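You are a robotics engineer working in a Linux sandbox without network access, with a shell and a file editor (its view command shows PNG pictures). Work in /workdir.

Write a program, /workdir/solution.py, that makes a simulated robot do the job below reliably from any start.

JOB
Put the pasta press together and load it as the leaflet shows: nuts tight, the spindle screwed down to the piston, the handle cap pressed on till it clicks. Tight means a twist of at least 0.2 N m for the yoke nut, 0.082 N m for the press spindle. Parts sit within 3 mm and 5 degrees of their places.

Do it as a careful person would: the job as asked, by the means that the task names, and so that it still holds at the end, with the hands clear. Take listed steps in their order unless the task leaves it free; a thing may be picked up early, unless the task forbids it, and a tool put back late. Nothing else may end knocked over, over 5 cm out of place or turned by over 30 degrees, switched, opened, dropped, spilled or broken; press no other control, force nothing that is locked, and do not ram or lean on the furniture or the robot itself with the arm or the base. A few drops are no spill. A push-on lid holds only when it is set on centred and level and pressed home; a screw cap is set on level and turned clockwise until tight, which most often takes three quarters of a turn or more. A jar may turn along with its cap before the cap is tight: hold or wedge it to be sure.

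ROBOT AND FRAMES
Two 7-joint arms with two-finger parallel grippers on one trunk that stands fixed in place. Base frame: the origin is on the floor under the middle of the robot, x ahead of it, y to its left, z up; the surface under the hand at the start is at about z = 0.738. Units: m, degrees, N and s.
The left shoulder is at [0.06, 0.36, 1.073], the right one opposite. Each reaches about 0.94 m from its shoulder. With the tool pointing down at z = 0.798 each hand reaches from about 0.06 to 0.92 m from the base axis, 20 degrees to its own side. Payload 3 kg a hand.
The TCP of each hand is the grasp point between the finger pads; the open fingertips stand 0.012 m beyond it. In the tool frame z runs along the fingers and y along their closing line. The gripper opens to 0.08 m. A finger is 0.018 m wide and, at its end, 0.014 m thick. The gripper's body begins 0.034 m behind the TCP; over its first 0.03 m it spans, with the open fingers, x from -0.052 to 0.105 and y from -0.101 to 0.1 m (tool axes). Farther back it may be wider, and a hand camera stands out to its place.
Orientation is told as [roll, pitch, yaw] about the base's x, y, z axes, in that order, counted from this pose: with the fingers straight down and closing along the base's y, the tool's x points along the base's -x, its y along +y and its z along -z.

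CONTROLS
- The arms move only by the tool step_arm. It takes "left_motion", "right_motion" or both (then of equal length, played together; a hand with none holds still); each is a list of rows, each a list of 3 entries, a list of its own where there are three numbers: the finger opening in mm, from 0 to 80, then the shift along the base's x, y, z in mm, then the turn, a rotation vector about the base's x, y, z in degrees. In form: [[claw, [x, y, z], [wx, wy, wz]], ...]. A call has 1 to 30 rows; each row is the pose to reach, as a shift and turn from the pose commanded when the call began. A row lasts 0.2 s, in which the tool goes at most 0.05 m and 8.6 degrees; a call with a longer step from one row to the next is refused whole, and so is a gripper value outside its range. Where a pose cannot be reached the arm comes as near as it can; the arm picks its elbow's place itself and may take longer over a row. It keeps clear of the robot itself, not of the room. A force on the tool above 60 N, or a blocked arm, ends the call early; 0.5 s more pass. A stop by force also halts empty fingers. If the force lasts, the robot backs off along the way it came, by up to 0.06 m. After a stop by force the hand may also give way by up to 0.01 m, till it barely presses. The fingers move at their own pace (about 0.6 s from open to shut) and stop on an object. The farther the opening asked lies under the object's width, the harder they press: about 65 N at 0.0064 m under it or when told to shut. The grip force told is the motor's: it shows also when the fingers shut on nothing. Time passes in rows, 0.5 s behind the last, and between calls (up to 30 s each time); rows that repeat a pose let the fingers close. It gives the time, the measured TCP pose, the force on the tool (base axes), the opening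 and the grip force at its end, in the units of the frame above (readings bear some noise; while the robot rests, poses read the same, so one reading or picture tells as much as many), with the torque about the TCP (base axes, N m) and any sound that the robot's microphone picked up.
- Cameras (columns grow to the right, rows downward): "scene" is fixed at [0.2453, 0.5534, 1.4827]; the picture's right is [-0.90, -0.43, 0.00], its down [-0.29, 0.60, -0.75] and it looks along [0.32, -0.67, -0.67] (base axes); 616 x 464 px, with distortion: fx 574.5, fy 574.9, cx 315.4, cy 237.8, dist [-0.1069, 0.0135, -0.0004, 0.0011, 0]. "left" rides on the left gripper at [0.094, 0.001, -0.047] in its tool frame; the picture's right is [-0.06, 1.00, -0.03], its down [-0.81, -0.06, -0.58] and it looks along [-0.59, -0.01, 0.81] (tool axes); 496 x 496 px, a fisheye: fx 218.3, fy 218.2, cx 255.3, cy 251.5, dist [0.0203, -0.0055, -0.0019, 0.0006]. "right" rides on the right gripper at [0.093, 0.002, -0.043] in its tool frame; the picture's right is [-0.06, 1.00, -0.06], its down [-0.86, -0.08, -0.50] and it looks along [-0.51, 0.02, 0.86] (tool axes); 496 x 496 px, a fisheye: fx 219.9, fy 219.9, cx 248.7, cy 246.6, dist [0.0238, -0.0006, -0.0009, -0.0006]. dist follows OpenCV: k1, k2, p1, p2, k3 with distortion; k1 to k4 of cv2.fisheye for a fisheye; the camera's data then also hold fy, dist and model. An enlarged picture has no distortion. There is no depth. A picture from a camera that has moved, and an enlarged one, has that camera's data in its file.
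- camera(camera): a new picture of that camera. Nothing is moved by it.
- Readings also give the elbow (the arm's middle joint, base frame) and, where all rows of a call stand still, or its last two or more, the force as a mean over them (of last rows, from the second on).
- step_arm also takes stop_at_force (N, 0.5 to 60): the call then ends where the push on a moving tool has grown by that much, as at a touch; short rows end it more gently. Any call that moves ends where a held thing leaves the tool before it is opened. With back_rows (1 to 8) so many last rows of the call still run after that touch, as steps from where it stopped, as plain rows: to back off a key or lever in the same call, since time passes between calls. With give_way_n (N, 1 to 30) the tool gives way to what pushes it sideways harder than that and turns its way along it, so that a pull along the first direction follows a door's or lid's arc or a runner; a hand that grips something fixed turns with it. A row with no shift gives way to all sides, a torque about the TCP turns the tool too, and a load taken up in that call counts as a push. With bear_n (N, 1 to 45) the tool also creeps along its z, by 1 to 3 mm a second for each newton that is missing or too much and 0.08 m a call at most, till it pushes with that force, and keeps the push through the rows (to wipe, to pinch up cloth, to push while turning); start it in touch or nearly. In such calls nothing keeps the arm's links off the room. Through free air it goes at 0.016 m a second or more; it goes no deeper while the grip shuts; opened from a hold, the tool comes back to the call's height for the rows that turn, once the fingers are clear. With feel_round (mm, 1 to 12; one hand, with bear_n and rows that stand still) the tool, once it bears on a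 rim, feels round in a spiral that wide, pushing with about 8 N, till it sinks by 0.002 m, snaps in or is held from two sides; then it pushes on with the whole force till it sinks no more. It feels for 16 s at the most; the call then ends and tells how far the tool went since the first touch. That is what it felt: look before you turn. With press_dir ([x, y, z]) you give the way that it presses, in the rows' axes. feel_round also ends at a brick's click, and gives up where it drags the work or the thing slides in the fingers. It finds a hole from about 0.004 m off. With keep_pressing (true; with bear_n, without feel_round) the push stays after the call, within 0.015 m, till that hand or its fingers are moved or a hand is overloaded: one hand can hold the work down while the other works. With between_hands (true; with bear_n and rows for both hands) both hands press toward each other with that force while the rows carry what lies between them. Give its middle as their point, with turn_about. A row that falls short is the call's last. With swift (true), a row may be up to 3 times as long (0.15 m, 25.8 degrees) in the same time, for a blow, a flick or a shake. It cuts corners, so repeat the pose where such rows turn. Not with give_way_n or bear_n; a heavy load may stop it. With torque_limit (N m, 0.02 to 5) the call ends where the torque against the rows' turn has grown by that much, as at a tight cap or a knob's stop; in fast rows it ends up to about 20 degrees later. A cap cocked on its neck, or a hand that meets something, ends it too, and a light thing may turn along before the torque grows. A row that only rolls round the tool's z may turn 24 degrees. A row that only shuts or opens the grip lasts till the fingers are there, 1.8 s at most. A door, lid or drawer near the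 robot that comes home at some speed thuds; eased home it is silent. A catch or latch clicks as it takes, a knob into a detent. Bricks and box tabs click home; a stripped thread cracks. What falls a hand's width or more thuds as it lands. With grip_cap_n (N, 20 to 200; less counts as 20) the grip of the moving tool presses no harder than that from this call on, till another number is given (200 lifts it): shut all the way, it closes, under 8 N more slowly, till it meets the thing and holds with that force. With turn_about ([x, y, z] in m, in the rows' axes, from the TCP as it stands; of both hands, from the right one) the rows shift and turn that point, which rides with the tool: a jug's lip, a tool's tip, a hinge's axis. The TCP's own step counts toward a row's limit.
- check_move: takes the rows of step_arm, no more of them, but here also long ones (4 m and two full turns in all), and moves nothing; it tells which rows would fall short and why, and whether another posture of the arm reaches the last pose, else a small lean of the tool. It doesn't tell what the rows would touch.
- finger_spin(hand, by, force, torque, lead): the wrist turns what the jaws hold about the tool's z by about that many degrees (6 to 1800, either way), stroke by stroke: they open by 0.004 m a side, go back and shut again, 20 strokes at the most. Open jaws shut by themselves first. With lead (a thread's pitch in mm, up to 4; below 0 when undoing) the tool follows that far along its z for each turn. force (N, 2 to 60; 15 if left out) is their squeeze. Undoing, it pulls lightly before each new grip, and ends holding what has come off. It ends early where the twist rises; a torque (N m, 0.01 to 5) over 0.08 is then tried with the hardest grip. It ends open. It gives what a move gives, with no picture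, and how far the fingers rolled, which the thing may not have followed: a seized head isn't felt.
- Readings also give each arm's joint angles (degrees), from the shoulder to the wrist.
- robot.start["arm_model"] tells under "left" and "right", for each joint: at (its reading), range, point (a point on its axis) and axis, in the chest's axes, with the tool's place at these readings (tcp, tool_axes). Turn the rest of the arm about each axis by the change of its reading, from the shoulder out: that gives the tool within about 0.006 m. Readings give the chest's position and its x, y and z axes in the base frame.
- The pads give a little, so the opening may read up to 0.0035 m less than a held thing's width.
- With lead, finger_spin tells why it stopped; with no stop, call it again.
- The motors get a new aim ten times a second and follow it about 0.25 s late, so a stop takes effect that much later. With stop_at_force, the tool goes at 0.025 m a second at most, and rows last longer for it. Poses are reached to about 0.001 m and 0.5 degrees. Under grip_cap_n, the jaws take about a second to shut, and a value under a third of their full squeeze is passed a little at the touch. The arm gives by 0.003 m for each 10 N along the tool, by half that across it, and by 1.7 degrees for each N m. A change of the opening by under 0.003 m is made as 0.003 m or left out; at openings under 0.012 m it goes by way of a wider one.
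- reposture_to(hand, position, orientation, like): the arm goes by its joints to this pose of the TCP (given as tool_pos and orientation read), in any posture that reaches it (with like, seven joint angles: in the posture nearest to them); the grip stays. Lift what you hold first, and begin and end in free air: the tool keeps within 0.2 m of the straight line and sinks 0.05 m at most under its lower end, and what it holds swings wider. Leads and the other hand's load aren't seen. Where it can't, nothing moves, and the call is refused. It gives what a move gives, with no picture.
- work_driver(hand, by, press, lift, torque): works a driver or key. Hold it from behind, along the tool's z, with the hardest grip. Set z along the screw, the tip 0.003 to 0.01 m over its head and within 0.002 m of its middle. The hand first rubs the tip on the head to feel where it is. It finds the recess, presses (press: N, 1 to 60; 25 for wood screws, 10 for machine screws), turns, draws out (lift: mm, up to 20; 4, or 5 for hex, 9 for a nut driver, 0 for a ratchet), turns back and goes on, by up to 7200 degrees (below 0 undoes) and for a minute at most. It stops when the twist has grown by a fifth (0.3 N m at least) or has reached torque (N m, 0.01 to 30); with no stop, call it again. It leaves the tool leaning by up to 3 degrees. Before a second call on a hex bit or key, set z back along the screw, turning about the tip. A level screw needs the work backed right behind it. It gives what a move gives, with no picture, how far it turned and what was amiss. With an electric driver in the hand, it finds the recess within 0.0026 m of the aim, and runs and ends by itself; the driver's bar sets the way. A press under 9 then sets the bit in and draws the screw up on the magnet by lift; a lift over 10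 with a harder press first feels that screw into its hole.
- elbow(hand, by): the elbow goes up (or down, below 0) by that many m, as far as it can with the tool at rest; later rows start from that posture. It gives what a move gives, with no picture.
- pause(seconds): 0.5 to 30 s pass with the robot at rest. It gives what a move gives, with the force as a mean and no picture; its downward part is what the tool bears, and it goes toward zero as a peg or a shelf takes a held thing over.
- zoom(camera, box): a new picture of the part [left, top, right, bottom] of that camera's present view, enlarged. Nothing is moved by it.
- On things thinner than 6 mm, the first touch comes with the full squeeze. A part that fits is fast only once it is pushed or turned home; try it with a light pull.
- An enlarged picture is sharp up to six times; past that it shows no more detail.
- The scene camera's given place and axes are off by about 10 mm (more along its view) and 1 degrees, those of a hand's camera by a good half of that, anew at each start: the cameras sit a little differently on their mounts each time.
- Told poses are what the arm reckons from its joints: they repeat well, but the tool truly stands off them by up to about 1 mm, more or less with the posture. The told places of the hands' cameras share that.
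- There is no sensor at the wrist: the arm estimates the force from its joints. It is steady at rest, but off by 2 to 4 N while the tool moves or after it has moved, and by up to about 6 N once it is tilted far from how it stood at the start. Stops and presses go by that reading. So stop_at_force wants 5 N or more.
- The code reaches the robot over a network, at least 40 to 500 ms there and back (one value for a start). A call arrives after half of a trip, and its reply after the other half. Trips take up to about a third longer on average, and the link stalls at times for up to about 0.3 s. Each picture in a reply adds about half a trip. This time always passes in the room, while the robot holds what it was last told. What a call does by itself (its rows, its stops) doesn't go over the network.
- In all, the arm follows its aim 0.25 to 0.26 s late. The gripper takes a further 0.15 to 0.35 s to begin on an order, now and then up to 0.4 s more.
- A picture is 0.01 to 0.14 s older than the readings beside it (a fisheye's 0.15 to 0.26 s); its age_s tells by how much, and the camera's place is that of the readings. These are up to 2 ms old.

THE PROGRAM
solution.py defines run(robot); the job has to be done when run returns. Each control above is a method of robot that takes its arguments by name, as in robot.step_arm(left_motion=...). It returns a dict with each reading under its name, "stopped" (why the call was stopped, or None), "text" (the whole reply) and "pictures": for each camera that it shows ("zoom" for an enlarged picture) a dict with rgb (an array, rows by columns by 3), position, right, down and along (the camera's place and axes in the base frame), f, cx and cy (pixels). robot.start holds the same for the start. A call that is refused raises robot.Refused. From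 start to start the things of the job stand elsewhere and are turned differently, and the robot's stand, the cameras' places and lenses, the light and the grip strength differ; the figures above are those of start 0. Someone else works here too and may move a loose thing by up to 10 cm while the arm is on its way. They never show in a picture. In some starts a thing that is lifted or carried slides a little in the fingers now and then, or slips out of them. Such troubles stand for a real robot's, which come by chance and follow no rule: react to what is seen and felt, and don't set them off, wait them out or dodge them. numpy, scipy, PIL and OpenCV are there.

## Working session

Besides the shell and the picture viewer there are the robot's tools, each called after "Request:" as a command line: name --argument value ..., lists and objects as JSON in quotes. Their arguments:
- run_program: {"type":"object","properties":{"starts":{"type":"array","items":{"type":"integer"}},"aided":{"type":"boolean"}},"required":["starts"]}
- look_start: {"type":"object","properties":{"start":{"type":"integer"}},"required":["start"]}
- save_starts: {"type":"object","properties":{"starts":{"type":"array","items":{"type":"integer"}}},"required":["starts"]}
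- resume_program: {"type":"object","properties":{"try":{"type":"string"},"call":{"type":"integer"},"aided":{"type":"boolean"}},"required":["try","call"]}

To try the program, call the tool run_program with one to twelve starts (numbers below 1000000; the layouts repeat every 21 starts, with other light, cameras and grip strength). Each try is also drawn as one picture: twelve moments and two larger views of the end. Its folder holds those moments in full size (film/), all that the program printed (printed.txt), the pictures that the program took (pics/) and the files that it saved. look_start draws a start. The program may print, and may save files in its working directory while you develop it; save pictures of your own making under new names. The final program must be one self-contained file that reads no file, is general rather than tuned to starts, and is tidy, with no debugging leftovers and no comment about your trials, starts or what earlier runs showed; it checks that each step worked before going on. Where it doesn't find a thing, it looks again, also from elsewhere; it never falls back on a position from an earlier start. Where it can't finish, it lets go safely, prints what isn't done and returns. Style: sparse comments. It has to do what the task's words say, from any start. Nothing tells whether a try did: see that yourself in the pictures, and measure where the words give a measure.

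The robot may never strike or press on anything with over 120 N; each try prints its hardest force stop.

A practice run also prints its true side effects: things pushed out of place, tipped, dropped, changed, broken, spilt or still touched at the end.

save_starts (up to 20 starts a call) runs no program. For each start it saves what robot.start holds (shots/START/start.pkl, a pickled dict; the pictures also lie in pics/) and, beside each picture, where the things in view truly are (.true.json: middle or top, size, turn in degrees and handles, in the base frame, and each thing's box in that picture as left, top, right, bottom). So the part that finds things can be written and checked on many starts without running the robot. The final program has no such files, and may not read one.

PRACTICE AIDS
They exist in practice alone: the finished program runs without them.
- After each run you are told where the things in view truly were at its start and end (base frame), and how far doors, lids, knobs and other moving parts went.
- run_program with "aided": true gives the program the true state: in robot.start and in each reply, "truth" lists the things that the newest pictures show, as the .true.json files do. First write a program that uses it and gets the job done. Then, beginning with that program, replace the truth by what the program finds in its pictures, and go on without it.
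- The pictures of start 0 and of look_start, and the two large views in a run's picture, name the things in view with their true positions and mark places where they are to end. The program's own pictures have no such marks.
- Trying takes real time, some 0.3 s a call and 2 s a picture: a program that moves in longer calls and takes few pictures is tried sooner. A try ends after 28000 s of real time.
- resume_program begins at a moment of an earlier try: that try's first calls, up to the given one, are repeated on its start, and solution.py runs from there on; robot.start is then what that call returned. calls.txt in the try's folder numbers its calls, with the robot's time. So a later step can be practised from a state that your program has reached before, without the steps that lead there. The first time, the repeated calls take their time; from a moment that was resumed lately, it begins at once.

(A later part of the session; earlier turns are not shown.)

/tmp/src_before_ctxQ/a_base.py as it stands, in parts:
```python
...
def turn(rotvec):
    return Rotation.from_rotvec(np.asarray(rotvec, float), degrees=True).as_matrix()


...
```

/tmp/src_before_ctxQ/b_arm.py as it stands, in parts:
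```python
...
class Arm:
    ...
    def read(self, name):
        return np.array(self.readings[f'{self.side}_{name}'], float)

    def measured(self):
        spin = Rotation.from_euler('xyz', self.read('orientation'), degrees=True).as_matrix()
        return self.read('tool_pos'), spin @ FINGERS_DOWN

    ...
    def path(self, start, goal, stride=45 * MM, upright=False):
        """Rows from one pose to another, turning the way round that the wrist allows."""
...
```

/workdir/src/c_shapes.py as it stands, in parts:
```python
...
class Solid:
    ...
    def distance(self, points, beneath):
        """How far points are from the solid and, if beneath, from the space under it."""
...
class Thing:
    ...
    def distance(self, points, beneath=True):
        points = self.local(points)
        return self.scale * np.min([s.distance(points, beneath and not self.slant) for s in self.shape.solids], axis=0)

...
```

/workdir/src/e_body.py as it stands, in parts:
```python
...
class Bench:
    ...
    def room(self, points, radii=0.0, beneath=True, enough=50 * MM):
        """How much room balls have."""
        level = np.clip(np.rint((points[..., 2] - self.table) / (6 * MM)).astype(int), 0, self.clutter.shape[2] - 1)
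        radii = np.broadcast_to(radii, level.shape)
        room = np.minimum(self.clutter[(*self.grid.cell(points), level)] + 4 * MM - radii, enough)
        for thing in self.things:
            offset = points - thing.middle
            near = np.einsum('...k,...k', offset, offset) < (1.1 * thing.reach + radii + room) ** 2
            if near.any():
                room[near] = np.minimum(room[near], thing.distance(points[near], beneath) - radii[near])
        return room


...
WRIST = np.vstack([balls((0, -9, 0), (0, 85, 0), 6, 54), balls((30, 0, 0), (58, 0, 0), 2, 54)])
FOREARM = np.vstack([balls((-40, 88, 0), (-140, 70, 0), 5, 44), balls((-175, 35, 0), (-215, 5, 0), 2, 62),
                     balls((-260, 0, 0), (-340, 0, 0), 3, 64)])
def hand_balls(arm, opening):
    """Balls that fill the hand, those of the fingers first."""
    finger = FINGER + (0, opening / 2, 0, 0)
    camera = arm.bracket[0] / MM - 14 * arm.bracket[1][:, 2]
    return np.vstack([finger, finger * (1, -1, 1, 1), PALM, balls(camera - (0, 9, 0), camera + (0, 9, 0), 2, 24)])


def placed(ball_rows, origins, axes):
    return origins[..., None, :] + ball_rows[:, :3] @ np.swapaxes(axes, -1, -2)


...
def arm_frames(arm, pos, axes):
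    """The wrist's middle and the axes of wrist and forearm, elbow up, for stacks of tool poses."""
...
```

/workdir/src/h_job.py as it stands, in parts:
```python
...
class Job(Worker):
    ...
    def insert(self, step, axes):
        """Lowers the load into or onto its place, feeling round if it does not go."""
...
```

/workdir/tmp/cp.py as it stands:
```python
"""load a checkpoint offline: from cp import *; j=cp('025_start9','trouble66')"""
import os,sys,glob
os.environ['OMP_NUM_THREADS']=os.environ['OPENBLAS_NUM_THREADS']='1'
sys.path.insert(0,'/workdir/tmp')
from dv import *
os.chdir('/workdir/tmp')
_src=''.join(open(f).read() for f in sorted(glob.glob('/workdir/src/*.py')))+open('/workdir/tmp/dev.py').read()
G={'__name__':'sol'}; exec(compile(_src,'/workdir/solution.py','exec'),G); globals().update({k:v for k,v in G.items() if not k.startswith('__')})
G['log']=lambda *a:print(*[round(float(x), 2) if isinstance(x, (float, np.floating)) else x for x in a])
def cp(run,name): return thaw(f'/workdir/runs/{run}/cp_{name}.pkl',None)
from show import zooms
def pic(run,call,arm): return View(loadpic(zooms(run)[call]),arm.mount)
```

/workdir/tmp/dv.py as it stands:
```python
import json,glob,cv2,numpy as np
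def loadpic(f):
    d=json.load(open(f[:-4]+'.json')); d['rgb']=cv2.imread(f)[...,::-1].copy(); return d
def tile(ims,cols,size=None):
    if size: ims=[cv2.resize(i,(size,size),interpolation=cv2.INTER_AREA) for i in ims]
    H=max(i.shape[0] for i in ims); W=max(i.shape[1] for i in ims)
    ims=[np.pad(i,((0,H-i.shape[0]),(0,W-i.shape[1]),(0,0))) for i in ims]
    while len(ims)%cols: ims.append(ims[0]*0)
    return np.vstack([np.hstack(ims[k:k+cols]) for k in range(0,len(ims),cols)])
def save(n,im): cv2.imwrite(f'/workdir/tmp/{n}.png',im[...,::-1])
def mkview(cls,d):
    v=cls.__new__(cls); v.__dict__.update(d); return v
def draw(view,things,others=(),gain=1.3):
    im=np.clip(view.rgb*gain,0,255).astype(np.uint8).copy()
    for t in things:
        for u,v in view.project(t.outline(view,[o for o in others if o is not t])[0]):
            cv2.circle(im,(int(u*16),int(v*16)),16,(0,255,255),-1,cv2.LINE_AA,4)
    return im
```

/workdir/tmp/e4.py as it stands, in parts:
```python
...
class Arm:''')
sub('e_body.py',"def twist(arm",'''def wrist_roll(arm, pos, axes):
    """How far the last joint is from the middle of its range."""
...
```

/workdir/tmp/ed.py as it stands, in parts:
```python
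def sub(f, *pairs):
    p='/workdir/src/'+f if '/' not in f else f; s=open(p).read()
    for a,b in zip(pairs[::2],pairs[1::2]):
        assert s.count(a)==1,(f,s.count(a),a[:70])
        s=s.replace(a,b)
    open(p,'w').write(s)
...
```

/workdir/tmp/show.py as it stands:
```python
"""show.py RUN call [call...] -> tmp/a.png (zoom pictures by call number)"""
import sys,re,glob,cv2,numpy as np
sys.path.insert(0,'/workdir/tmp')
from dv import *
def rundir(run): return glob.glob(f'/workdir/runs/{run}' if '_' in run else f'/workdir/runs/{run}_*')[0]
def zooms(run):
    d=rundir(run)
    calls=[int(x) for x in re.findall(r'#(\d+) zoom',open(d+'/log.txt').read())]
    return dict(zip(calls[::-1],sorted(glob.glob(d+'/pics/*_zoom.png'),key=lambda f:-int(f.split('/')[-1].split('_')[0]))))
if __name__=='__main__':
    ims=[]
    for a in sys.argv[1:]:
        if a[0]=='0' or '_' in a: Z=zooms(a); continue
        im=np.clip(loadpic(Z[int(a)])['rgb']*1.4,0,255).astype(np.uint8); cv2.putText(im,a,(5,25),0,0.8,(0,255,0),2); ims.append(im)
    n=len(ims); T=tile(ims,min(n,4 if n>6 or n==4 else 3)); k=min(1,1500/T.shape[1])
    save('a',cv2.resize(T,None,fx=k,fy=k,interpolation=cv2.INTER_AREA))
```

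```bash
cd /workdir && cat > /tmp/q7.py <<'E'
import sys; sys.path.insert(0,'/workdir/tmp')
from cp import *
j=cp('049_start63','trouble778'); a=j.arm; pos,axes=a.measured()
print(a.read('joint angles'))
w,wa,fa=arm_frames(a,pos[None],axes[None])
for name,b,o,ax in (('hand',hand_balls(a,0.08),pos[None],axes[None]),('wrist',WRIST,w,wa),('fore',FOREARM,w,fa)):
    P=placed(b,o,ax)[0]
    for t in j.bench.things:
        d=t.distance(P)-b[:,3]
        if d.min()<0.03: print(name,t.kind,d.argmin(),round(d.min()*1e3,1),P[d.argmin()]*1e3, round(t.yaw), t.pos*1e3)
print('model wrist',w*1e3)
q=a.read('joint angles'); pts=a.model['point'].copy()
p=pts[5].copy()
for point,axis,angle in list(zip(a.model['point'],a.model['axis'],q-a.model['at']))[:5][::-1]: p=point+turn(axis*angle)@(p-point)
print('true wrist',(p+j.readings['chest position'])*1e3)
E
python /tmp/q7.py; grep "gauge handle" runs/049_start63/log.txt
```

```text
[22.3 43.8  1.3 77.  -7.8 40.4 23.8]
hand stand 84 29.0 [687.5   45.92 974.03] 90 [695.63 -67.98 738.06]
hand nut 84 18.5 [687.5   45.92 974.03] 23 [695.82 -10.22 959.96]
hand handle 62 -17.9 [ 763.43  -20.15 1036.66] 48 [ 695.63  -67.98 1023.49]
hand yoke 84 18.5 [687.5   45.92 974.03] 90 [695.63 -67.98 942.15]
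model wrist [[ 657.49  103.46 1118.3 ]]
true wrist [ 657.84  103.87 1118.42]
gauge handle [  0.    -0.03 296.7 ] 296.5 0.5
```

```bash
cd /workdir && cat > /tmp/e6.py <<'E'
import sys; sys.path.insert(0,'/workdir/tmp')
from ed import *
sub('e_body.py',"            offset = points - thing.middle\n","            offset = np.maximum(points - thing.middle, (-9, -9, 0 if beneath else -9))\n")
E
python /tmp/e6.py; tmp/build; timeout 570 python tmp/t15.py 049_start{56,57,58,59,60,61,62,63,64,72,71,75} 047_start{44,45,46,47,48,49,52,53,55} 2>&1 | cut -c10-330 | grep -E "cap|FAIL"; grep -h "finger_spin" runs/049_start6[34]/log.txt | grep "torque asked" | cut -c1-330 | sed 's/.*finger_spin//'
```

```text
57 cap:l25/0=33>T pillar:l18/0=12~n8~n9~n9>T | die:r35/0=33 nut:r15/0=19>T nut:r35/0=27>T spindle:r0/0=8>T (12s)
63 pillar:r0/0=3~c8~c11~c10~c12>T | die:r0/0=43>T die:l35/0=33 cap:l35/0=27 (13s)
75 pillar:l30/0=20>T pillar:l-18/0=9~c5~c5>T cap:l20/0=32>T | die:r35/0=33 pillar:l35/0=26 spindle:r-25/0=19>T (9s)
48 pillar:l0/0=3~n3>T nut:l20/0=24>T pillar:l0/0=2~c9~c20>T cap:l30/0=33>T | die:l40/0=30 handle:l35/0=23 (14s)
 {'by': 120, 'force': 25, 'lead': 1.25, 'torque': 0.3} -> [ 695.4 -125.5  975.6] F [-1.3  2.1  2.4] Mz -0.01 o 42.4 g 0.0 sw -25/-8/-41 {'stopped': 'the twist at the wrist rose to the torque asked for', 'fingers rolled': 21.0, 'strokes': 2}
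 {'by': 120, 'force': 25, 'lead': 1.25, 'torque': 0.3} -> [695.1 -10.7 973.3] F [ 0.1 -0.8  1.8] Mz 0.04 o 43.2 g 0.1 sw -14/-5/8 {'stopped': 'the twist at the wrist rose to the torque asked for', 'fingers rolled': 56.0, 'strokes': 2}
 {'by': 360, 'force': 25, 'lead': 4, 'torque': 0.2} -> [ 695.8  -67.6 1017.4] F [-0.1 -0.3  1.8] Mz 0.12 o 40.8 g 0.1 sw -29/-9/-50 {'stopped': 'the twist at the wrist rose to the torque asked for', 'fingers rolled': 242.0, 'strokes': 4}
 {'by': 128, 'force': 25, 'lead': 1.25, 'torque': 0.3} -> [ 671.4 -176.4  974.3] F [-0.4 -0.1 -0.9] Mz -0.08 o 41.7 g 0.1 sw -14/-4/-10 {'stopped': 'the twist at the wrist rose to the torque asked for', 'fingers rolled': 86.0, 'strokes': 4}
 {'by': 183, 'force': 25, 'lead': 1.25, 'torque': 0.3} -> [688.7 -62.  975.9] F [-0.2  0.2 -1.8] Mz -0.05 o 41.4 g 0.0 sw -13/-4/15 {'stopped': 'the twist at the wrist rose to the torque asked for', 'fingers rolled': 103.0, 'strokes': 3}
 {'by': 292, 'force': 25, 'lead': 4, 'torque': 0.2} -> [ 680.7 -118.7 1019.6] F [ 0.6 -0.3 -1.8] Mz -0.05 o 41.4 g 0.1 sw -23/-6/-42 {'stopped': 'the twist at the wrist rose to the torque asked for', 'fingers rolled': 141.0, 'strokes': 4}
```

Request:
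run_program --starts '[65,66,67,68,69,70,73,74,76,83,84,96]'

```text
start 65: the program ran to its end; ended at 2147 s after 926 calls; force stops 0; side effects: none; picture: runs/050_start65/film.png
truly, at the start (base frame, m): bronze die middle [0.878, -0.137, 0.738], turned 134.0 degrees; press barrel middle [0.66, -0.003, 0.777], turned 46.0 degrees; roll of stiff dough middle [0.773, 0.293, 0.763], turned 61.0 degrees; press piston middle [0.556, 0.252, 0.748], turned -87.0 degrees; press pillar middle [0.753, -0.132, 0.804], turned -14.0 degrees; press pillar middle [0.774, -0.192, 0.804], turned -141.0 degrees; press yoke middle [0.819, 0.188, 0.742], turned 76.0 degrees; press handle middle [0.84, 0.043, 0.738], turned 132.0 degrees; yoke nut middle [0.588, -0.027, 0.738], turned -155.0 degrees; yoke nut middle [0.581, -0.114, 0.738], turned -30.0 degrees; press spindle middle [0.82, -0.21, 0.799], turned 153.0 degrees; handle cap middle [0.484, 0.084, 0.74], turned 174.0 degrees; sauce pot lid middle [0.61, 0.403, 0.744], turned -69.0 degrees; sauce pot middle [0.529, 0.469, 0.752], turned -119.0 degrees
truly, at the end (base frame, m): bronze die middle [0.745, 0.065, 0.808], turned 146.0 degrees; press barrel middle [0.745, 0.065, 0.853], turned 4.0 degrees; roll of stiff dough middle [0.744, 0.066, 0.848], turned 78.0 degrees; press piston middle [0.746, 0.065, 0.899], turned -15.0 degrees; press pillar middle [0.758, 0.009, 0.868], turned 42.0 degrees; press pillar middle [0.733, 0.12, 0.868], turned -144.0 degrees; press yoke middle [0.745, 0.065, 0.943], turned 102.0 degrees; press handle middle [0.745, 0.065, 1.017], turned -116.0 degrees; yoke nut middle [0.757, 0.009, 0.955], turned 144.0 degrees; yoke nut middle [0.733, 0.12, 0.955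], turned -133.0 degrees; press spindle middle [0.745, 0.065, 0.976], turned -25.0 degrees; handle cap middle [0.745, 0.065, 1.035], turned -174.0 degrees; sauce pot middle [0.529, 0.469, 0.752], turned -119.0 degrees
The pasta press is put together and loaded.

start 66: the program ran to its end; ended at 2326 s after 984 calls; force stops 0; side effects: none; picture: runs/050_start66/film.png
truly, at the start (base frame, m): bronze die middle [0.619, -0.183, 0.75], turned 23.0 degrees; press barrel middle [0.662, 0.218, 0.792], turned 67.0 degrees; roll of stiff dough middle [0.807, -0.024, 0.777], turned 76.0 degrees; press piston middle [0.422, 0.108, 0.761], turned -6.0 degrees; press pillar middle [0.726, -0.273, 0.82], turned -32.0 degrees; press pillar middle [0.707, -0.321, 0.82], turned -138.0 degrees; press yoke middle [0.785, 0.151, 0.755], turned 114.0 degrees; press handle middle [0.686, -0.037, 0.75], turned -24.0 degrees; yoke nut middle [0.761, -0.17, 0.75], turned 99.0 degrees; yoke nut middle [0.514, 0.05, 0.75], turned 83.0 degrees; press spindle middle [0.712, -0.366, 0.816], turned -167.0 degrees; handle cap middle [0.531, -0.114, 0.752], turned 140.0 degrees; sauce pot lid middle [0.633, 0.34, 0.756], turned -54.0 degrees; hard cheese cube middle [0.742, 0.313, 0.762], turned -98.0 degrees; hard cheese cube middle [0.75, 0.36, 0.762], turned -106.0 degrees
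truly, at the end (base frame, m): bronze die middle [0.684, -0.021, 0.824], turned -88.0 degrees; press barrel middle [0.685, -0.021, 0.872], turned 67.0 degrees; roll of stiff dough middle [0.685, -0.021, 0.867], turned 158.0 degrees; press piston middle [0.685, -0.021, 0.921], turned -97.0 degrees; press pillar middle [0.673, -0.079, 0.888], turned 72.0 degrees; press pillar middle [0.695, 0.038, 0.888], turned -159.0 degrees; press yoke middle [0.684, -0.02, 0.967], turned 79.0 degrees; press handle middle [0.684, -0.02, 1.046], turned -121.0 degrees; yoke nut middle [0.695, 0.038, 0.98], turned 76.0 degrees; yoke nut middle [0.673, -0.079, 0.98], turned 91.0 degrees; press spindle middle [0.684, -0.02, 1.002], turned 149.0 degrees; handle cap middle [0.684, -0.02, 1.064], turned 159.0 degrees
The pasta press is put together and loaded.

start 67: the program ran to its end; ended at 1336 s after 595 calls; force stops 0; side effects: none; picture: runs/050_start67/film.png
truly, at the start (base frame, m): bronze die middle [0.556, -0.15, 0.745], turned 106.0 degrees; press barrel middle [0.639, -0.226, 0.785], turned 109.0 degrees; roll of stiff dough middle [0.667, 0.124, 0.771], turned -93.0 degrees; press piston middle [0.577, -0.085, 0.756], turned 50.0 degrees; press pillar middle [0.823, -0.198, 0.812], turned -21.0 degrees; press pillar middle [0.836, -0.283, 0.812], turned 77.0 degrees; press yoke middle [0.724, -0.351, 0.75], turned -108.0 degrees; press handle middle [0.818, 0.143, 0.745], turned 1.0 degrees; yoke nut middle [0.469, -0.335, 0.745], turned 102.0 degrees; yoke nut middle [0.878, -0.39, 0.745], turned -128.0 degrees; press spindle middle [0.801, -0.315, 0.808], turned -70.0 degrees; handle cap middle [0.615, 0.128, 0.747], turned 128.0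 degrees
truly, at the end (base frame, m): bronze die middle [0.73, -0.12, 0.816], turned 81.0 degrees; press barrel middle [0.729, -0.12, 0.862], turned 89.0 degrees; roll of stiff dough middle [0.73, -0.12, 0.857], turned -137.0 degrees; press piston middle [0.729, -0.12, 0.909], turned 65.0 degrees; press pillar middle [0.734, -0.064, 0.877], turned -82.0 degrees; press pillar middle [0.724, -0.178, 0.877], turned 83.0 degrees; press yoke middle [0.729, -0.12, 0.953], turned -95.0 degrees; press handle middle [0.73, -0.12, 1.028], turned -86.0 degrees; yoke nut middle [0.725, -0.178, 0.965], turned 121.0 degrees; yoke nut middle [0.734, -0.064, 0.965], turned -64.0 degrees; press spindle middle [0.729, -0.12, 0.986], turned -176.0 degrees; handle cap middle [0.729, -0.12, 1.046], turned 98.0 degrees
The pasta press is put together and loaded.

start 68: the program ran to its end; ended at 2075 s after 834 calls; force stops 0; side effects: none; picture: runs/050_start68/film.png
truly, at the start (base frame, m): bronze die middle [0.565, 0.15, 0.739], turned -96.0 degrees; press barrel middle [0.628, 0.238, 0.779], turned -11.0 degrees; roll of stiff dough middle [0.715, 0.262, 0.765], turned -151.0 degrees; press piston middle [0.852, 0.395, 0.749], turned 54.0 degrees; press pillar middle [0.748, -0.057, 0.806], turned -134.0 degrees; press pillar middle [0.761, -0.09, 0.806], turned -18.0 degrees; press yoke middle [0.783, 0.174, 0.743], turned -98.0 degrees; press handle middle [0.571, -0.027, 0.739], turned -130.0 degrees; yoke nut middle [0.841, 0.037, 0.739], turned 82.0 degrees; yoke nut middle [0.838, -0.171, 0.739], turned 42.0 degrees; press spindle middle [0.765, -0.141, 0.802], turned -44.0 degrees; handle cap middle [0.648, -0.245, 0.741], turned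 -119.0 degrees; sauce pot lid middle [0.554, 0.443, 0.745], turned -68.0 degrees; hard cheese cube middle [0.669, 0.419, 0.751], turned -92.0 degrees; hard cheese cube middle [0.672, 0.47, 0.751], turned -100.0 degrees; sauce pot middle [0.539, 0.528, 0.752], turned -110.0 degrees
truly, at the end (base frame, m): bronze die middle [0.703, 0.096, 0.81], turned -72.0 degrees; press barrel middle [0.703, 0.096, 0.856], turned -6.0 degrees; roll of stiff dough middle [0.705, 0.095, 0.852], turned -131.0 degrees; press piston middle [0.704, 0.096, 0.904], turned 59.0 degrees; press pillar middle [0.699, 0.153, 0.872], turned -119.0 degrees; press pillar middle [0.708, 0.038, 0.872], turned -36.0 degrees; press yoke middle [0.703, 0.096, 0.948], turned 95.0 degrees; press handle middle [0.703, 0.095, 1.025], turned 115.0 degrees; yoke nut middle [0.708, 0.038, 0.961], turned -97.0 degrees; yoke nut middle [0.698, 0.154, 0.961], turned 40.0 degrees; press spindle middle [0.703, 0.096, 0.982], turned -155.0 degrees; handle cap middle [0.703, 0.096, 1.042], turned -98.0 degrees
The pasta press is put together and loaded.

start 69: the program ran to its end; ended at 1596 s after 719 calls; force stops 0; side effects: none; picture: runs/050_start69/film.png
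truly, at the start (base frame, m): bronze die middle [0.545, 0.331, 0.741], turned 157.0 degrees; press barrel middle [0.519, 0.225, 0.782], turned -1.0 degrees; roll of stiff dough middle [0.391, 0.381, 0.767], turned -79.0 degrees; press piston middle [0.657, 0.353, 0.751], turned -71.0 degrees; press pillar middle [0.679, -0.052, 0.81], turned 91.0 degrees; press pillar middle [0.666, -0.09, 0.81], turned 4.0 degrees; press yoke middle [0.536, -0.119, 0.746], turned -96.0 degrees; press handle middle [0.749, 0.337, 0.741], turned 77.0 degrees; yoke nut middle [0.532, 0.145, 0.741], turned 1.0 degrees; yoke nut middle [0.733, 0.095, 0.741], turned 101.0 degrees; press spindle middle [0.678, -0.158, 0.805], turned -33.0 degrees; sauce pot lid middle [0.546, 0.49, 0.747], turned -130.0 degrees; hard cheese cube middle [0.698, 0.471, 0.752], turned -71.0 degrees; hard cheese cube middle [0.684, 0.516, 0.752], turned -79.0 degrees
truly, at the end (base frame, m): bronze die middle [0.637, 0.148, 0.814], turned 115.0 degrees; press barrel middle [0.637, 0.149, 0.861], turned -7.0 degrees; roll of stiff dough middle [0.635, 0.149, 0.856], turned -88.0 degrees; press piston middle [0.637, 0.148, 0.909], turned -73.0 degrees; press pillar middle [0.639, 0.207, 0.877], turned 141.0 degrees; press pillar middle [0.635, 0.088, 0.877], turned 42.0 degrees; press yoke middle [0.636, 0.148, 0.955], turned -92.0 degrees; press handle middle [0.636, 0.148, 1.033], turned -103.0 degrees; yoke nut middle [0.638, 0.207, 0.967], turned -5.0 degrees; yoke nut middle [0.635, 0.089, 0.967], turned 93.0 degrees; press spindle middle [0.636, 0.148, 0.989], turned 77.0 degrees; handle cap middle [0.636, 0.148, 1.051], turned -155.0 degrees; sauce pot middle [0.487, 0.594, 0.754], turned -75.0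 degrees
The pasta press is put together and loaded.

start 70: the program ran to its end; ended at 1943 s after 774 calls; force stops 0; side effects: none; picture: runs/050_start70/film.png
truly, at the start (base frame, m): bronze die middle [0.807, -0.349, 0.739], turned 169.0 degrees; press barrel middle [0.577, 0.144, 0.78], turned 1.0 degrees; roll of stiff dough middle [0.556, 0.295, 0.765], turned 64.0 degrees; press piston middle [0.616, 0.035, 0.75], turned 144.0 degrees; press pillar middle [0.762, -0.282, 0.808], turned 163.0 degrees; press pillar middle [0.72, -0.294, 0.808], turned -87.0 degrees; press yoke middle [0.579, -0.331, 0.744], turned -99.0 degrees; press handle middle [0.776, -0.04, 0.739], turned -119.0 degrees; yoke nut middle [0.604, -0.114, 0.739], turned 9.0 degrees; yoke nut middle [0.462, -0.143, 0.739], turned 149.0 degrees; press spindle middle [0.691, -0.352, 0.803], turned -74.0 degrees; handle cap middle [0.519, -0.089, 0.741], turned -32.0 degrees; peg board middle [0.73, -0.308, 0.752], turned -131.0 degrees
truly, at the end (base frame, m): bronze die middle [0.7, -0.067, 0.812], turned 67.0 degrees; press barrel middle [0.7, -0.068, 0.859], turned -50.0 degrees; roll of stiff dough middle [0.698, -0.068, 0.854], turned 58.0 degrees; press piston middle [0.7, -0.068, 0.907], turned 153.0 degrees; press pillar middle [0.712, -0.01, 0.874], turned 145.0 degrees; press pillar middle [0.688, -0.125, 0.874], turned -46.0 degrees; press yoke middle [0.7, -0.067, 0.952], turned -102.0 degrees; press handle middle [0.7, -0.067, 1.029], turned -104.0 degrees; yoke nut middle [0.712, -0.01, 0.964], turned -153.0 degrees; yoke nut middle [0.688, -0.125, 0.964], turned 79.0 degrees; press spindle middle [0.7, -0.067, 0.986], turned -15.0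 degrees; handle cap middle [0.7, -0.067, 1.047], turned -4.0 degrees
The pasta press is put together and loaded.

start 73: the program ran to its end; ended at 1808 s after 831 calls; force stops 0; side effects: none; picture: runs/050_start73/film.png
truly, at the start (base frame, m): bronze die middle [0.57, 0.17, 0.751], turned -105.0 degrees; press barrel middle [0.485, 0.045, 0.79], turned -133.0 degrees; roll of stiff dough middle [0.69, 0.122, 0.776], turned -60.0 degrees; press piston middle [0.674, 0.215, 0.761], turned -59.0 degrees; press pillar middle [0.696, -0.25, 0.817], turned -47.0 degrees; press pillar middle [0.736, -0.32, 0.817], turned -103.0 degrees; press yoke middle [0.804, 0.167, 0.755], turned -105.0 degrees; press handle middle [0.742, -0.084, 0.751], turned -104.0 degrees; yoke nut middle [0.782, -0.41, 0.751], turned -146.0 degrees; yoke nut middle [0.619, -0.094, 0.751], turned 1.0 degrees; press spindle middle [0.719, -0.375, 0.813], turned -168.0 degrees; handle cap middle [0.529, -0.207, 0.753], turned -72.0 degrees; peg board middle [0.728, -0.309, 0.763], turned -78.0 degrees; sauce pot lid middle [0.622, 0.315, 0.757], turned -53.0 degrees; sauce pot middle [0.605, 0.414, 0.763], turned -52.0 degrees
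truly, at the end (base frame, m): bronze die middle [0.681, -0.064, 0.821], turned 166.0 degrees; press barrel middle [0.681, -0.065, 0.866], turned -113.0 degrees; roll of stiff dough middle [0.679, -0.064, 0.861], turned -49.0 degrees; press piston middle [0.681, -0.065, 0.913], turned -104.0 degrees; press pillar middle [0.671, -0.12, 0.881], turned 42.0 degrees; press pillar middle [0.691, -0.009, 0.881], turned -80.0 degrees; press yoke middle [0.681, -0.065, 0.956], turned -100.0 degrees; press handle middle [0.681, -0.065, 1.031], turned 82.0 degrees; yoke nut middle [0.671, -0.121, 0.969], turned -126.0 degrees; yoke nut middle [0.69, -0.009, 0.969], turned 15.0 degrees; press spindle middle [0.681, -0.065, 0.989], turned -98.0 degrees; handle cap middle [0.681, -0.065, 1.049], turned -68.0 degrees
The pasta press is put together and loaded.

start 74: the program ran to its end; ended at 1680 s after 706 calls; force stops 0; side effects: none; picture: runs/050_start74/film.png
truly, at the start (base frame, m): bronze die middle [0.786, 0.241, 0.742], turned -76.0 degrees; press barrel middle [0.802, 0.521, 0.782], turned 15.0 degrees; roll of stiff dough middle [0.621, 0.425, 0.768], turned -125.0 degrees; press piston middle [0.726, 0.442, 0.752], turned -28.0 degrees; press pillar middle [0.827, 0.115, 0.809], turned 138.0 degrees; press pillar middle [0.784, 0.071, 0.809], turned -33.0 degrees; press yoke middle [0.598, 0.15, 0.746], turned -84.0 degrees; press handle middle [0.48, 0.446, 0.742], turned 152.0 degrees; yoke nut middle [0.628, 0.272, 0.742], turned 58.0 degrees; yoke nut middle [0.565, 0.316, 0.742], turned 90.0 degrees; press spindle middle [0.749, 0.032, 0.805], turned 103.0 degrees; handle cap middle [0.473, 0.118, 0.743], turned 64.0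 degrees
truly, at the end (base frame, m): press barrel middle [0.705, 0.301, 0.859], turned 3.0 degrees; roll of stiff dough middle [0.706, 0.303, 0.854], turned -143.0 degrees; press piston middle [0.705, 0.301, 0.906], turned 55.0 degrees; press pillar middle [0.701, 0.359, 0.874], turned 109.0 degrees; press pillar middle [0.707, 0.243, 0.874], turned 11.0 degrees; press yoke middle [0.705, 0.301, 0.951], turned -87.0 degrees; press handle middle [0.705, 0.301, 1.027], turned 51.0 degrees; yoke nut middle [0.701, 0.359, 0.963], turned -111.0 degrees; yoke nut middle [0.707, 0.243, 0.963], turned 7.0 degrees; press spindle middle [0.705, 0.301, 0.984], turned 51.0 degrees; handle cap middle [0.705, 0.301, 1.044], turned 69.0 degrees
The pasta press is put together and loaded.

start 76: the program ran to its end; ended at 1631 s after 730 calls; force stops 0; side effects: none; picture: runs/050_start76/film.png
truly, at the start (base frame, m): bronze die middle [0.687, 0.236, 0.754], turned -37.0 degrees; press barrel middle [0.851, 0.462, 0.794], turned 26.0 degrees; roll of stiff dough middle [0.846, 0.273, 0.78], turned 102.0 degrees; press piston middle [0.764, 0.026, 0.765], turned 47.0 degrees; press pillar middle [0.812, -0.029, 0.82], turned 80.0 degrees; press pillar middle [0.811, -0.115, 0.82], turned -138.0 degrees; press yoke middle [0.635, 0.354, 0.759], turned -135.0 degrees; press handle middle [0.555, -0.051, 0.754], turned -67.0 degrees; yoke nut middle [0.633, 0.155, 0.754], turned 39.0 degrees; yoke nut middle [0.829, 0.16, 0.754], turned 152.0 degrees; press spindle middle [0.823, -0.153, 0.816], turned 177.0 degrees; handle cap middle [0.557, 0.232, 0.756], turned 116.0 degrees; peg board middle [0.815, -0.097, 0.766], turned -82.0 degrees
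truly, at the end (base frame, m): bronze die middle [0.75, 0.184, 0.824], turned -49.0 degrees; press barrel middle [0.75, 0.184, 0.869], turned -41.0 degrees; roll of stiff dough middle [0.752, 0.184, 0.865], turned 94.0 degrees; press piston middle [0.75, 0.183, 0.916], turned 20.0 degrees; press pillar middle [0.762, 0.239, 0.885], turned 71.0 degrees; press pillar middle [0.738, 0.129, 0.885], turned -144.0 degrees; press yoke middle [0.749, 0.184, 0.959], turned -102.0 degrees; press handle middle [0.75, 0.184, 1.034], turned -61.0 degrees; yoke nut middle [0.738, 0.128, 0.971], turned 115.0 degrees; yoke nut middle [0.762, 0.239, 0.971], turned 45.0 degrees; press spindle middle [0.749, 0.184, 0.992], turned -61.0 degrees; handle cap middle [0.749, 0.184, 1.051], turned 119.0 degrees
The pasta press is put together and loaded.

start 83: the program ran to its end; ended at 1937 s after 854 calls; force stops 0; side effects: none; picture: runs/050_start83/film.png
truly, at the start (base frame, m): bronze die middle [0.559, -0.355, 0.742], turned 4.0 degrees; press barrel middle [0.803, -0.183, 0.781], turned -100.0 degrees; roll of stiff dough middle [0.822, -0.092, 0.767], turned -104.0 degrees; press piston middle [0.59, -0.047, 0.753], turned 139.0 degrees; press pillar middle [0.793, -0.259, 0.807], turned 146.0 degrees; press pillar middle [0.785, -0.299, 0.807], turned -103.0 degrees; press yoke middle [0.466, -0.337, 0.747], turned 83.0 degrees; press handle middle [0.862, 0.047, 0.742], turned 68.0 degrees; yoke nut middle [0.517, -0.171, 0.742], turned 26.0 degrees; yoke nut middle [0.644, -0.405, 0.742], turned -65.0 degrees; press spindle middle [0.765, -0.378, 0.803], turned -16.0 degrees; handle cap middle [0.731, -0.018, 0.744], turned -139.0 degrees
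truly, at the end (base frame, m): bronze die middle [0.736, -0.175, 0.811], turned -41.0 degrees; press barrel middle [0.736, -0.175, 0.856], turned 111.0 degrees; roll of stiff dough middle [0.738, -0.177, 0.851], turned 121.0 degrees; press piston middle [0.736, -0.175, 0.902], turned -150.0 degrees; press pillar middle [0.727, -0.23, 0.871], turned 85.0 degrees; press pillar middle [0.745, -0.12, 0.871], turned -125.0 degrees; press yoke middle [0.736, -0.175, 0.944], turned 81.0 degrees; press handle middle [0.736, -0.175, 1.018], turned 125.0 degrees; yoke nut middle [0.745, -0.12, 0.956], turned -145.0 degrees; yoke nut middle [0.726, -0.23, 0.956], turned 157.0 degrees; press spindle middle [0.736, -0.175, 0.977], turned 35.0 degrees; handle cap middle [0.736, -0.175, 1.035], turned -24.0 degrees
The pasta press is put together and loaded.

start 84: the program ran to its end; ended at 1494 s after 654 calls; force stops 0; side effects: none; picture: runs/050_start84/film.png
truly, at the start (base frame, m): bronze die middle [0.435, -0.278, 0.746], turned -30.0 degrees; press barrel middle [0.579, 0.185, 0.786], turned -174.0 degrees; roll of stiff dough middle [0.646, 0.06, 0.772], turned -68.0 degrees; press piston middle [0.572, 0.09, 0.756], turned 117.0 degrees; press pillar middle [0.779, -0.213, 0.813], turned 164.0 degrees; press pillar middle [0.744, -0.232, 0.813], turned -150.0 degrees; press yoke middle [0.559, -0.045, 0.75], turned 168.0 degrees; press handle middle [0.77, 0.089, 0.746], turned -94.0 degrees; yoke nut middle [0.618, -0.354, 0.746], turned -31.0 degrees; yoke nut middle [0.504, -0.141, 0.746], turned 124.0 degrees; press spindle middle [0.667, -0.283, 0.809], turned -27.0 degrees
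truly, at the end (base frame, m): bronze die middle [0.695, -0.068, 0.817], turned -79.0 degrees; press barrel middle [0.695, -0.069, 0.863], turned 146.0 degrees; roll of stiff dough middle [0.695, -0.067, 0.858], turned 8.0 degrees; press piston middle [0.694, -0.069, 0.91], turned -22.0 degrees; press pillar middle [0.696, -0.126, 0.879], turned -143.0 degrees; press pillar middle [0.696, -0.01, 0.879], turned -150.0 degrees; press yoke middle [0.696, -0.067, 0.955], turned -90.0 degrees; press handle middle [0.696, -0.068, 1.031], turned -83.0 degrees; yoke nut middle [0.696, -0.01, 0.967], turned 81.0 degrees; yoke nut middle [0.695, -0.126, 0.967], turned -176.0 degrees; press spindle middle [0.696, -0.067, 0.988], turned 97.0 degrees; handle cap middle [0.696, -0.067, 1.049], turned 108.0 degrees
The pasta press is put together and loaded.

start 96: the program ran to its end; ended at 3049 s after 1223 calls; force stops 0; side effects: press spindle on the floor; picture: runs/050_start96/film.png
truly, at the start (base frame, m): bronze die middle [0.539, -0.097, 0.745], turned -106.0 degrees; press barrel middle [0.821, 0.301, 0.784], turned 100.0 degrees; roll of stiff dough middle [0.632, 0.141, 0.77], turned -98.0 degrees; press piston middle [0.597, 0.372, 0.755], turned 117.0 degrees; press pillar middle [0.887, 0.068, 0.811], turned 36.0 degrees; press pillar middle [0.87, 0.008, 0.811], turned 36.0 degrees; press yoke middle [0.595, 0.003, 0.75], turned -104.0 degrees; press handle middle [0.798, 0.517, 0.745], turned -3.0 degrees; yoke nut middle [0.478, 0.326, 0.745], turned 121.0 degrees; yoke nut middle [0.596, 0.234, 0.745], turned -56.0 degrees; press spindle middle [0.878, -0.045, 0.806], turned 90.0 degrees; handle cap middle [0.67, 0.203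, 0.747], turned -167.0 degrees; sauce pot lid middle [0.527, 0.518, 0.751], turned -61.0 degrees; hard cheese cube middle [0.652, 0.536, 0.757], turned -86.0 degrees; hard cheese cube middle [0.65, 0.588, 0.757], turned -94.0 degrees; sauce pot middle [0.559, 0.626, 0.76], turned -71.0 degrees
truly, at the end (base frame, m): bronze die middle [0.734, 0.199, 0.815], turned -13.0 degrees; press barrel middle [0.734, 0.199, 0.86], turned 73.0 degrees; roll of stiff dough middle [0.734, 0.198, 0.855], turned -133.0 degrees; press piston middle [0.735, 0.199, 0.906], turned 180.0 degrees; press pillar middle [0.722, 0.254, 0.875], turned 125.0 degrees; press pillar middle [0.746, 0.143, 0.875], turned 2.0 degrees; press yoke middle [0.52, 0.338, 0.75], turned -150.0 degrees; press handle middle [0.798, 0.517, 0.745], turned -3.0 degrees; yoke nut middle [0.521, 0.198, 0.745], turned -43.0 degrees; yoke nut middle [0.641, -0.023, 0.745], turned -103.0 degrees; press spindle middle [1.091, -0.395, 0.009], turned 46.0 degrees; handle cap middle [0.52, 0.06, 0.747], turned -2.0 degrees
Not done: yoke, nut, nut, spindle, handle, cap; the spindle cannot be moved.
```

```bash
cd /workdir && tmp/sm 050 1500; grep -l BUG runs/050*/log.txt; ls runs | tail -15
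```

```text
65: slid(pillar#249 -2,-6,0d s0.53)
66: F(han 0 1.11) | SLIP(pillar#228 r9 z911.4) | F(pil 90 0.65) | F(pil 0 1.3) | slid(die#372 -3,0,-5d s0.63) | diex2 | SLIP(yoke#577 r12 z809.7) | F(yok 0 0.93) | !#636 yoke missed | F(yok 0 0.92)
67: nutx4
68: !#263 barrel missed | F(bar 0 1.25) | SLIP(pillar#413 r11 z898.3) | F(pil 0 1.09) | slid(nut#632 3,2,1d s0.47) | slid(spindle#706 -1,5,0d s0.31)
69: 
70: 
73: !#305 die missed | F(die 0 1.22)
74: slid(dough#295 1,14,1d s0.26) | nutx3 | !#548 left hand is caught | capx2
76: 
83: SLIP(nut#573 r4 z860.3) | F(nut 0 1.02)
84: 
96: slid(dough#153 -1,4,-1d s0.31) | SLIP(die#206 r10 z800.6) | F(die 0 1.0) | slid(dough#347 0,9,0d s0.37) | SLIP(piston#371 r9 z1026.6) | thud#371 | F(pis 0 1.06) | nutx3 | F(spi 84.5 0.27) | F(spi 0 0.45) | F(spi 0 0.34) | F(spi 84.5 0.23) | thud#866 | F(spi 84.5 0.35) | F(spi 84.5 0.26) | F(spi 84.5 0.28) | F(spi 84.5 0.61) | !#1125 spindle missed | F(spi 84.5 0.32) | F(spi 84.5 0.46) | !#1205 spindle cannot be moved | !#1206 spindle cannot be moved | !#1207 spindle cannot be moved | !#1208 spindle cannot be moved | !#1209 spindle cannot be moved | !#1210 spindle cannot be moved | !#1211 spindle cannot be moved | !#1212 spindle cannot be moved
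049_start71
049_start72
049_start75
050_start65
050_start66
050_start67
050_start68
050_start69
050_start70
050_start73
050_start74
050_start76
050_start83
050_start84
050_start96
```

```bash
cd /workdir; wc -l src/*; cat tmp/build
```

```text
   228 src/a_base.py
   242 src/b_arm.py
   297 src/c_shapes.py
   257 src/d_find.py
   175 src/e_body.py
   371 src/f_plan.py
   398 src/g_work.py
   495 src/h_job.py
  2463 total
#!/bin/bash
# build            -> dev build;  build RUN CP -> dev build resuming from a checkpoint;  build final
cd /workdir
if [ "$1" = final ]; then
  cat src/*.py | grep -v '# dev$' | sed 's/^          self.persist(self.survey)/        self.persist(self.survey)/' > solution.py
else
  R=None; [ -n "$1" ] && R="'/workdir/runs/$1/cp_$2.pkl'" && grep "CHECKPOINT $2 " runs/$1/log.txt
  (cat src/*.py tmp/dev.py; echo "RESUME = $R"; [ -n "$3" ] && cat $3) > solution.py
fi
python -m py_compile solution.py && (python -m pyflakes solution.py 2>/dev/null; true)
```

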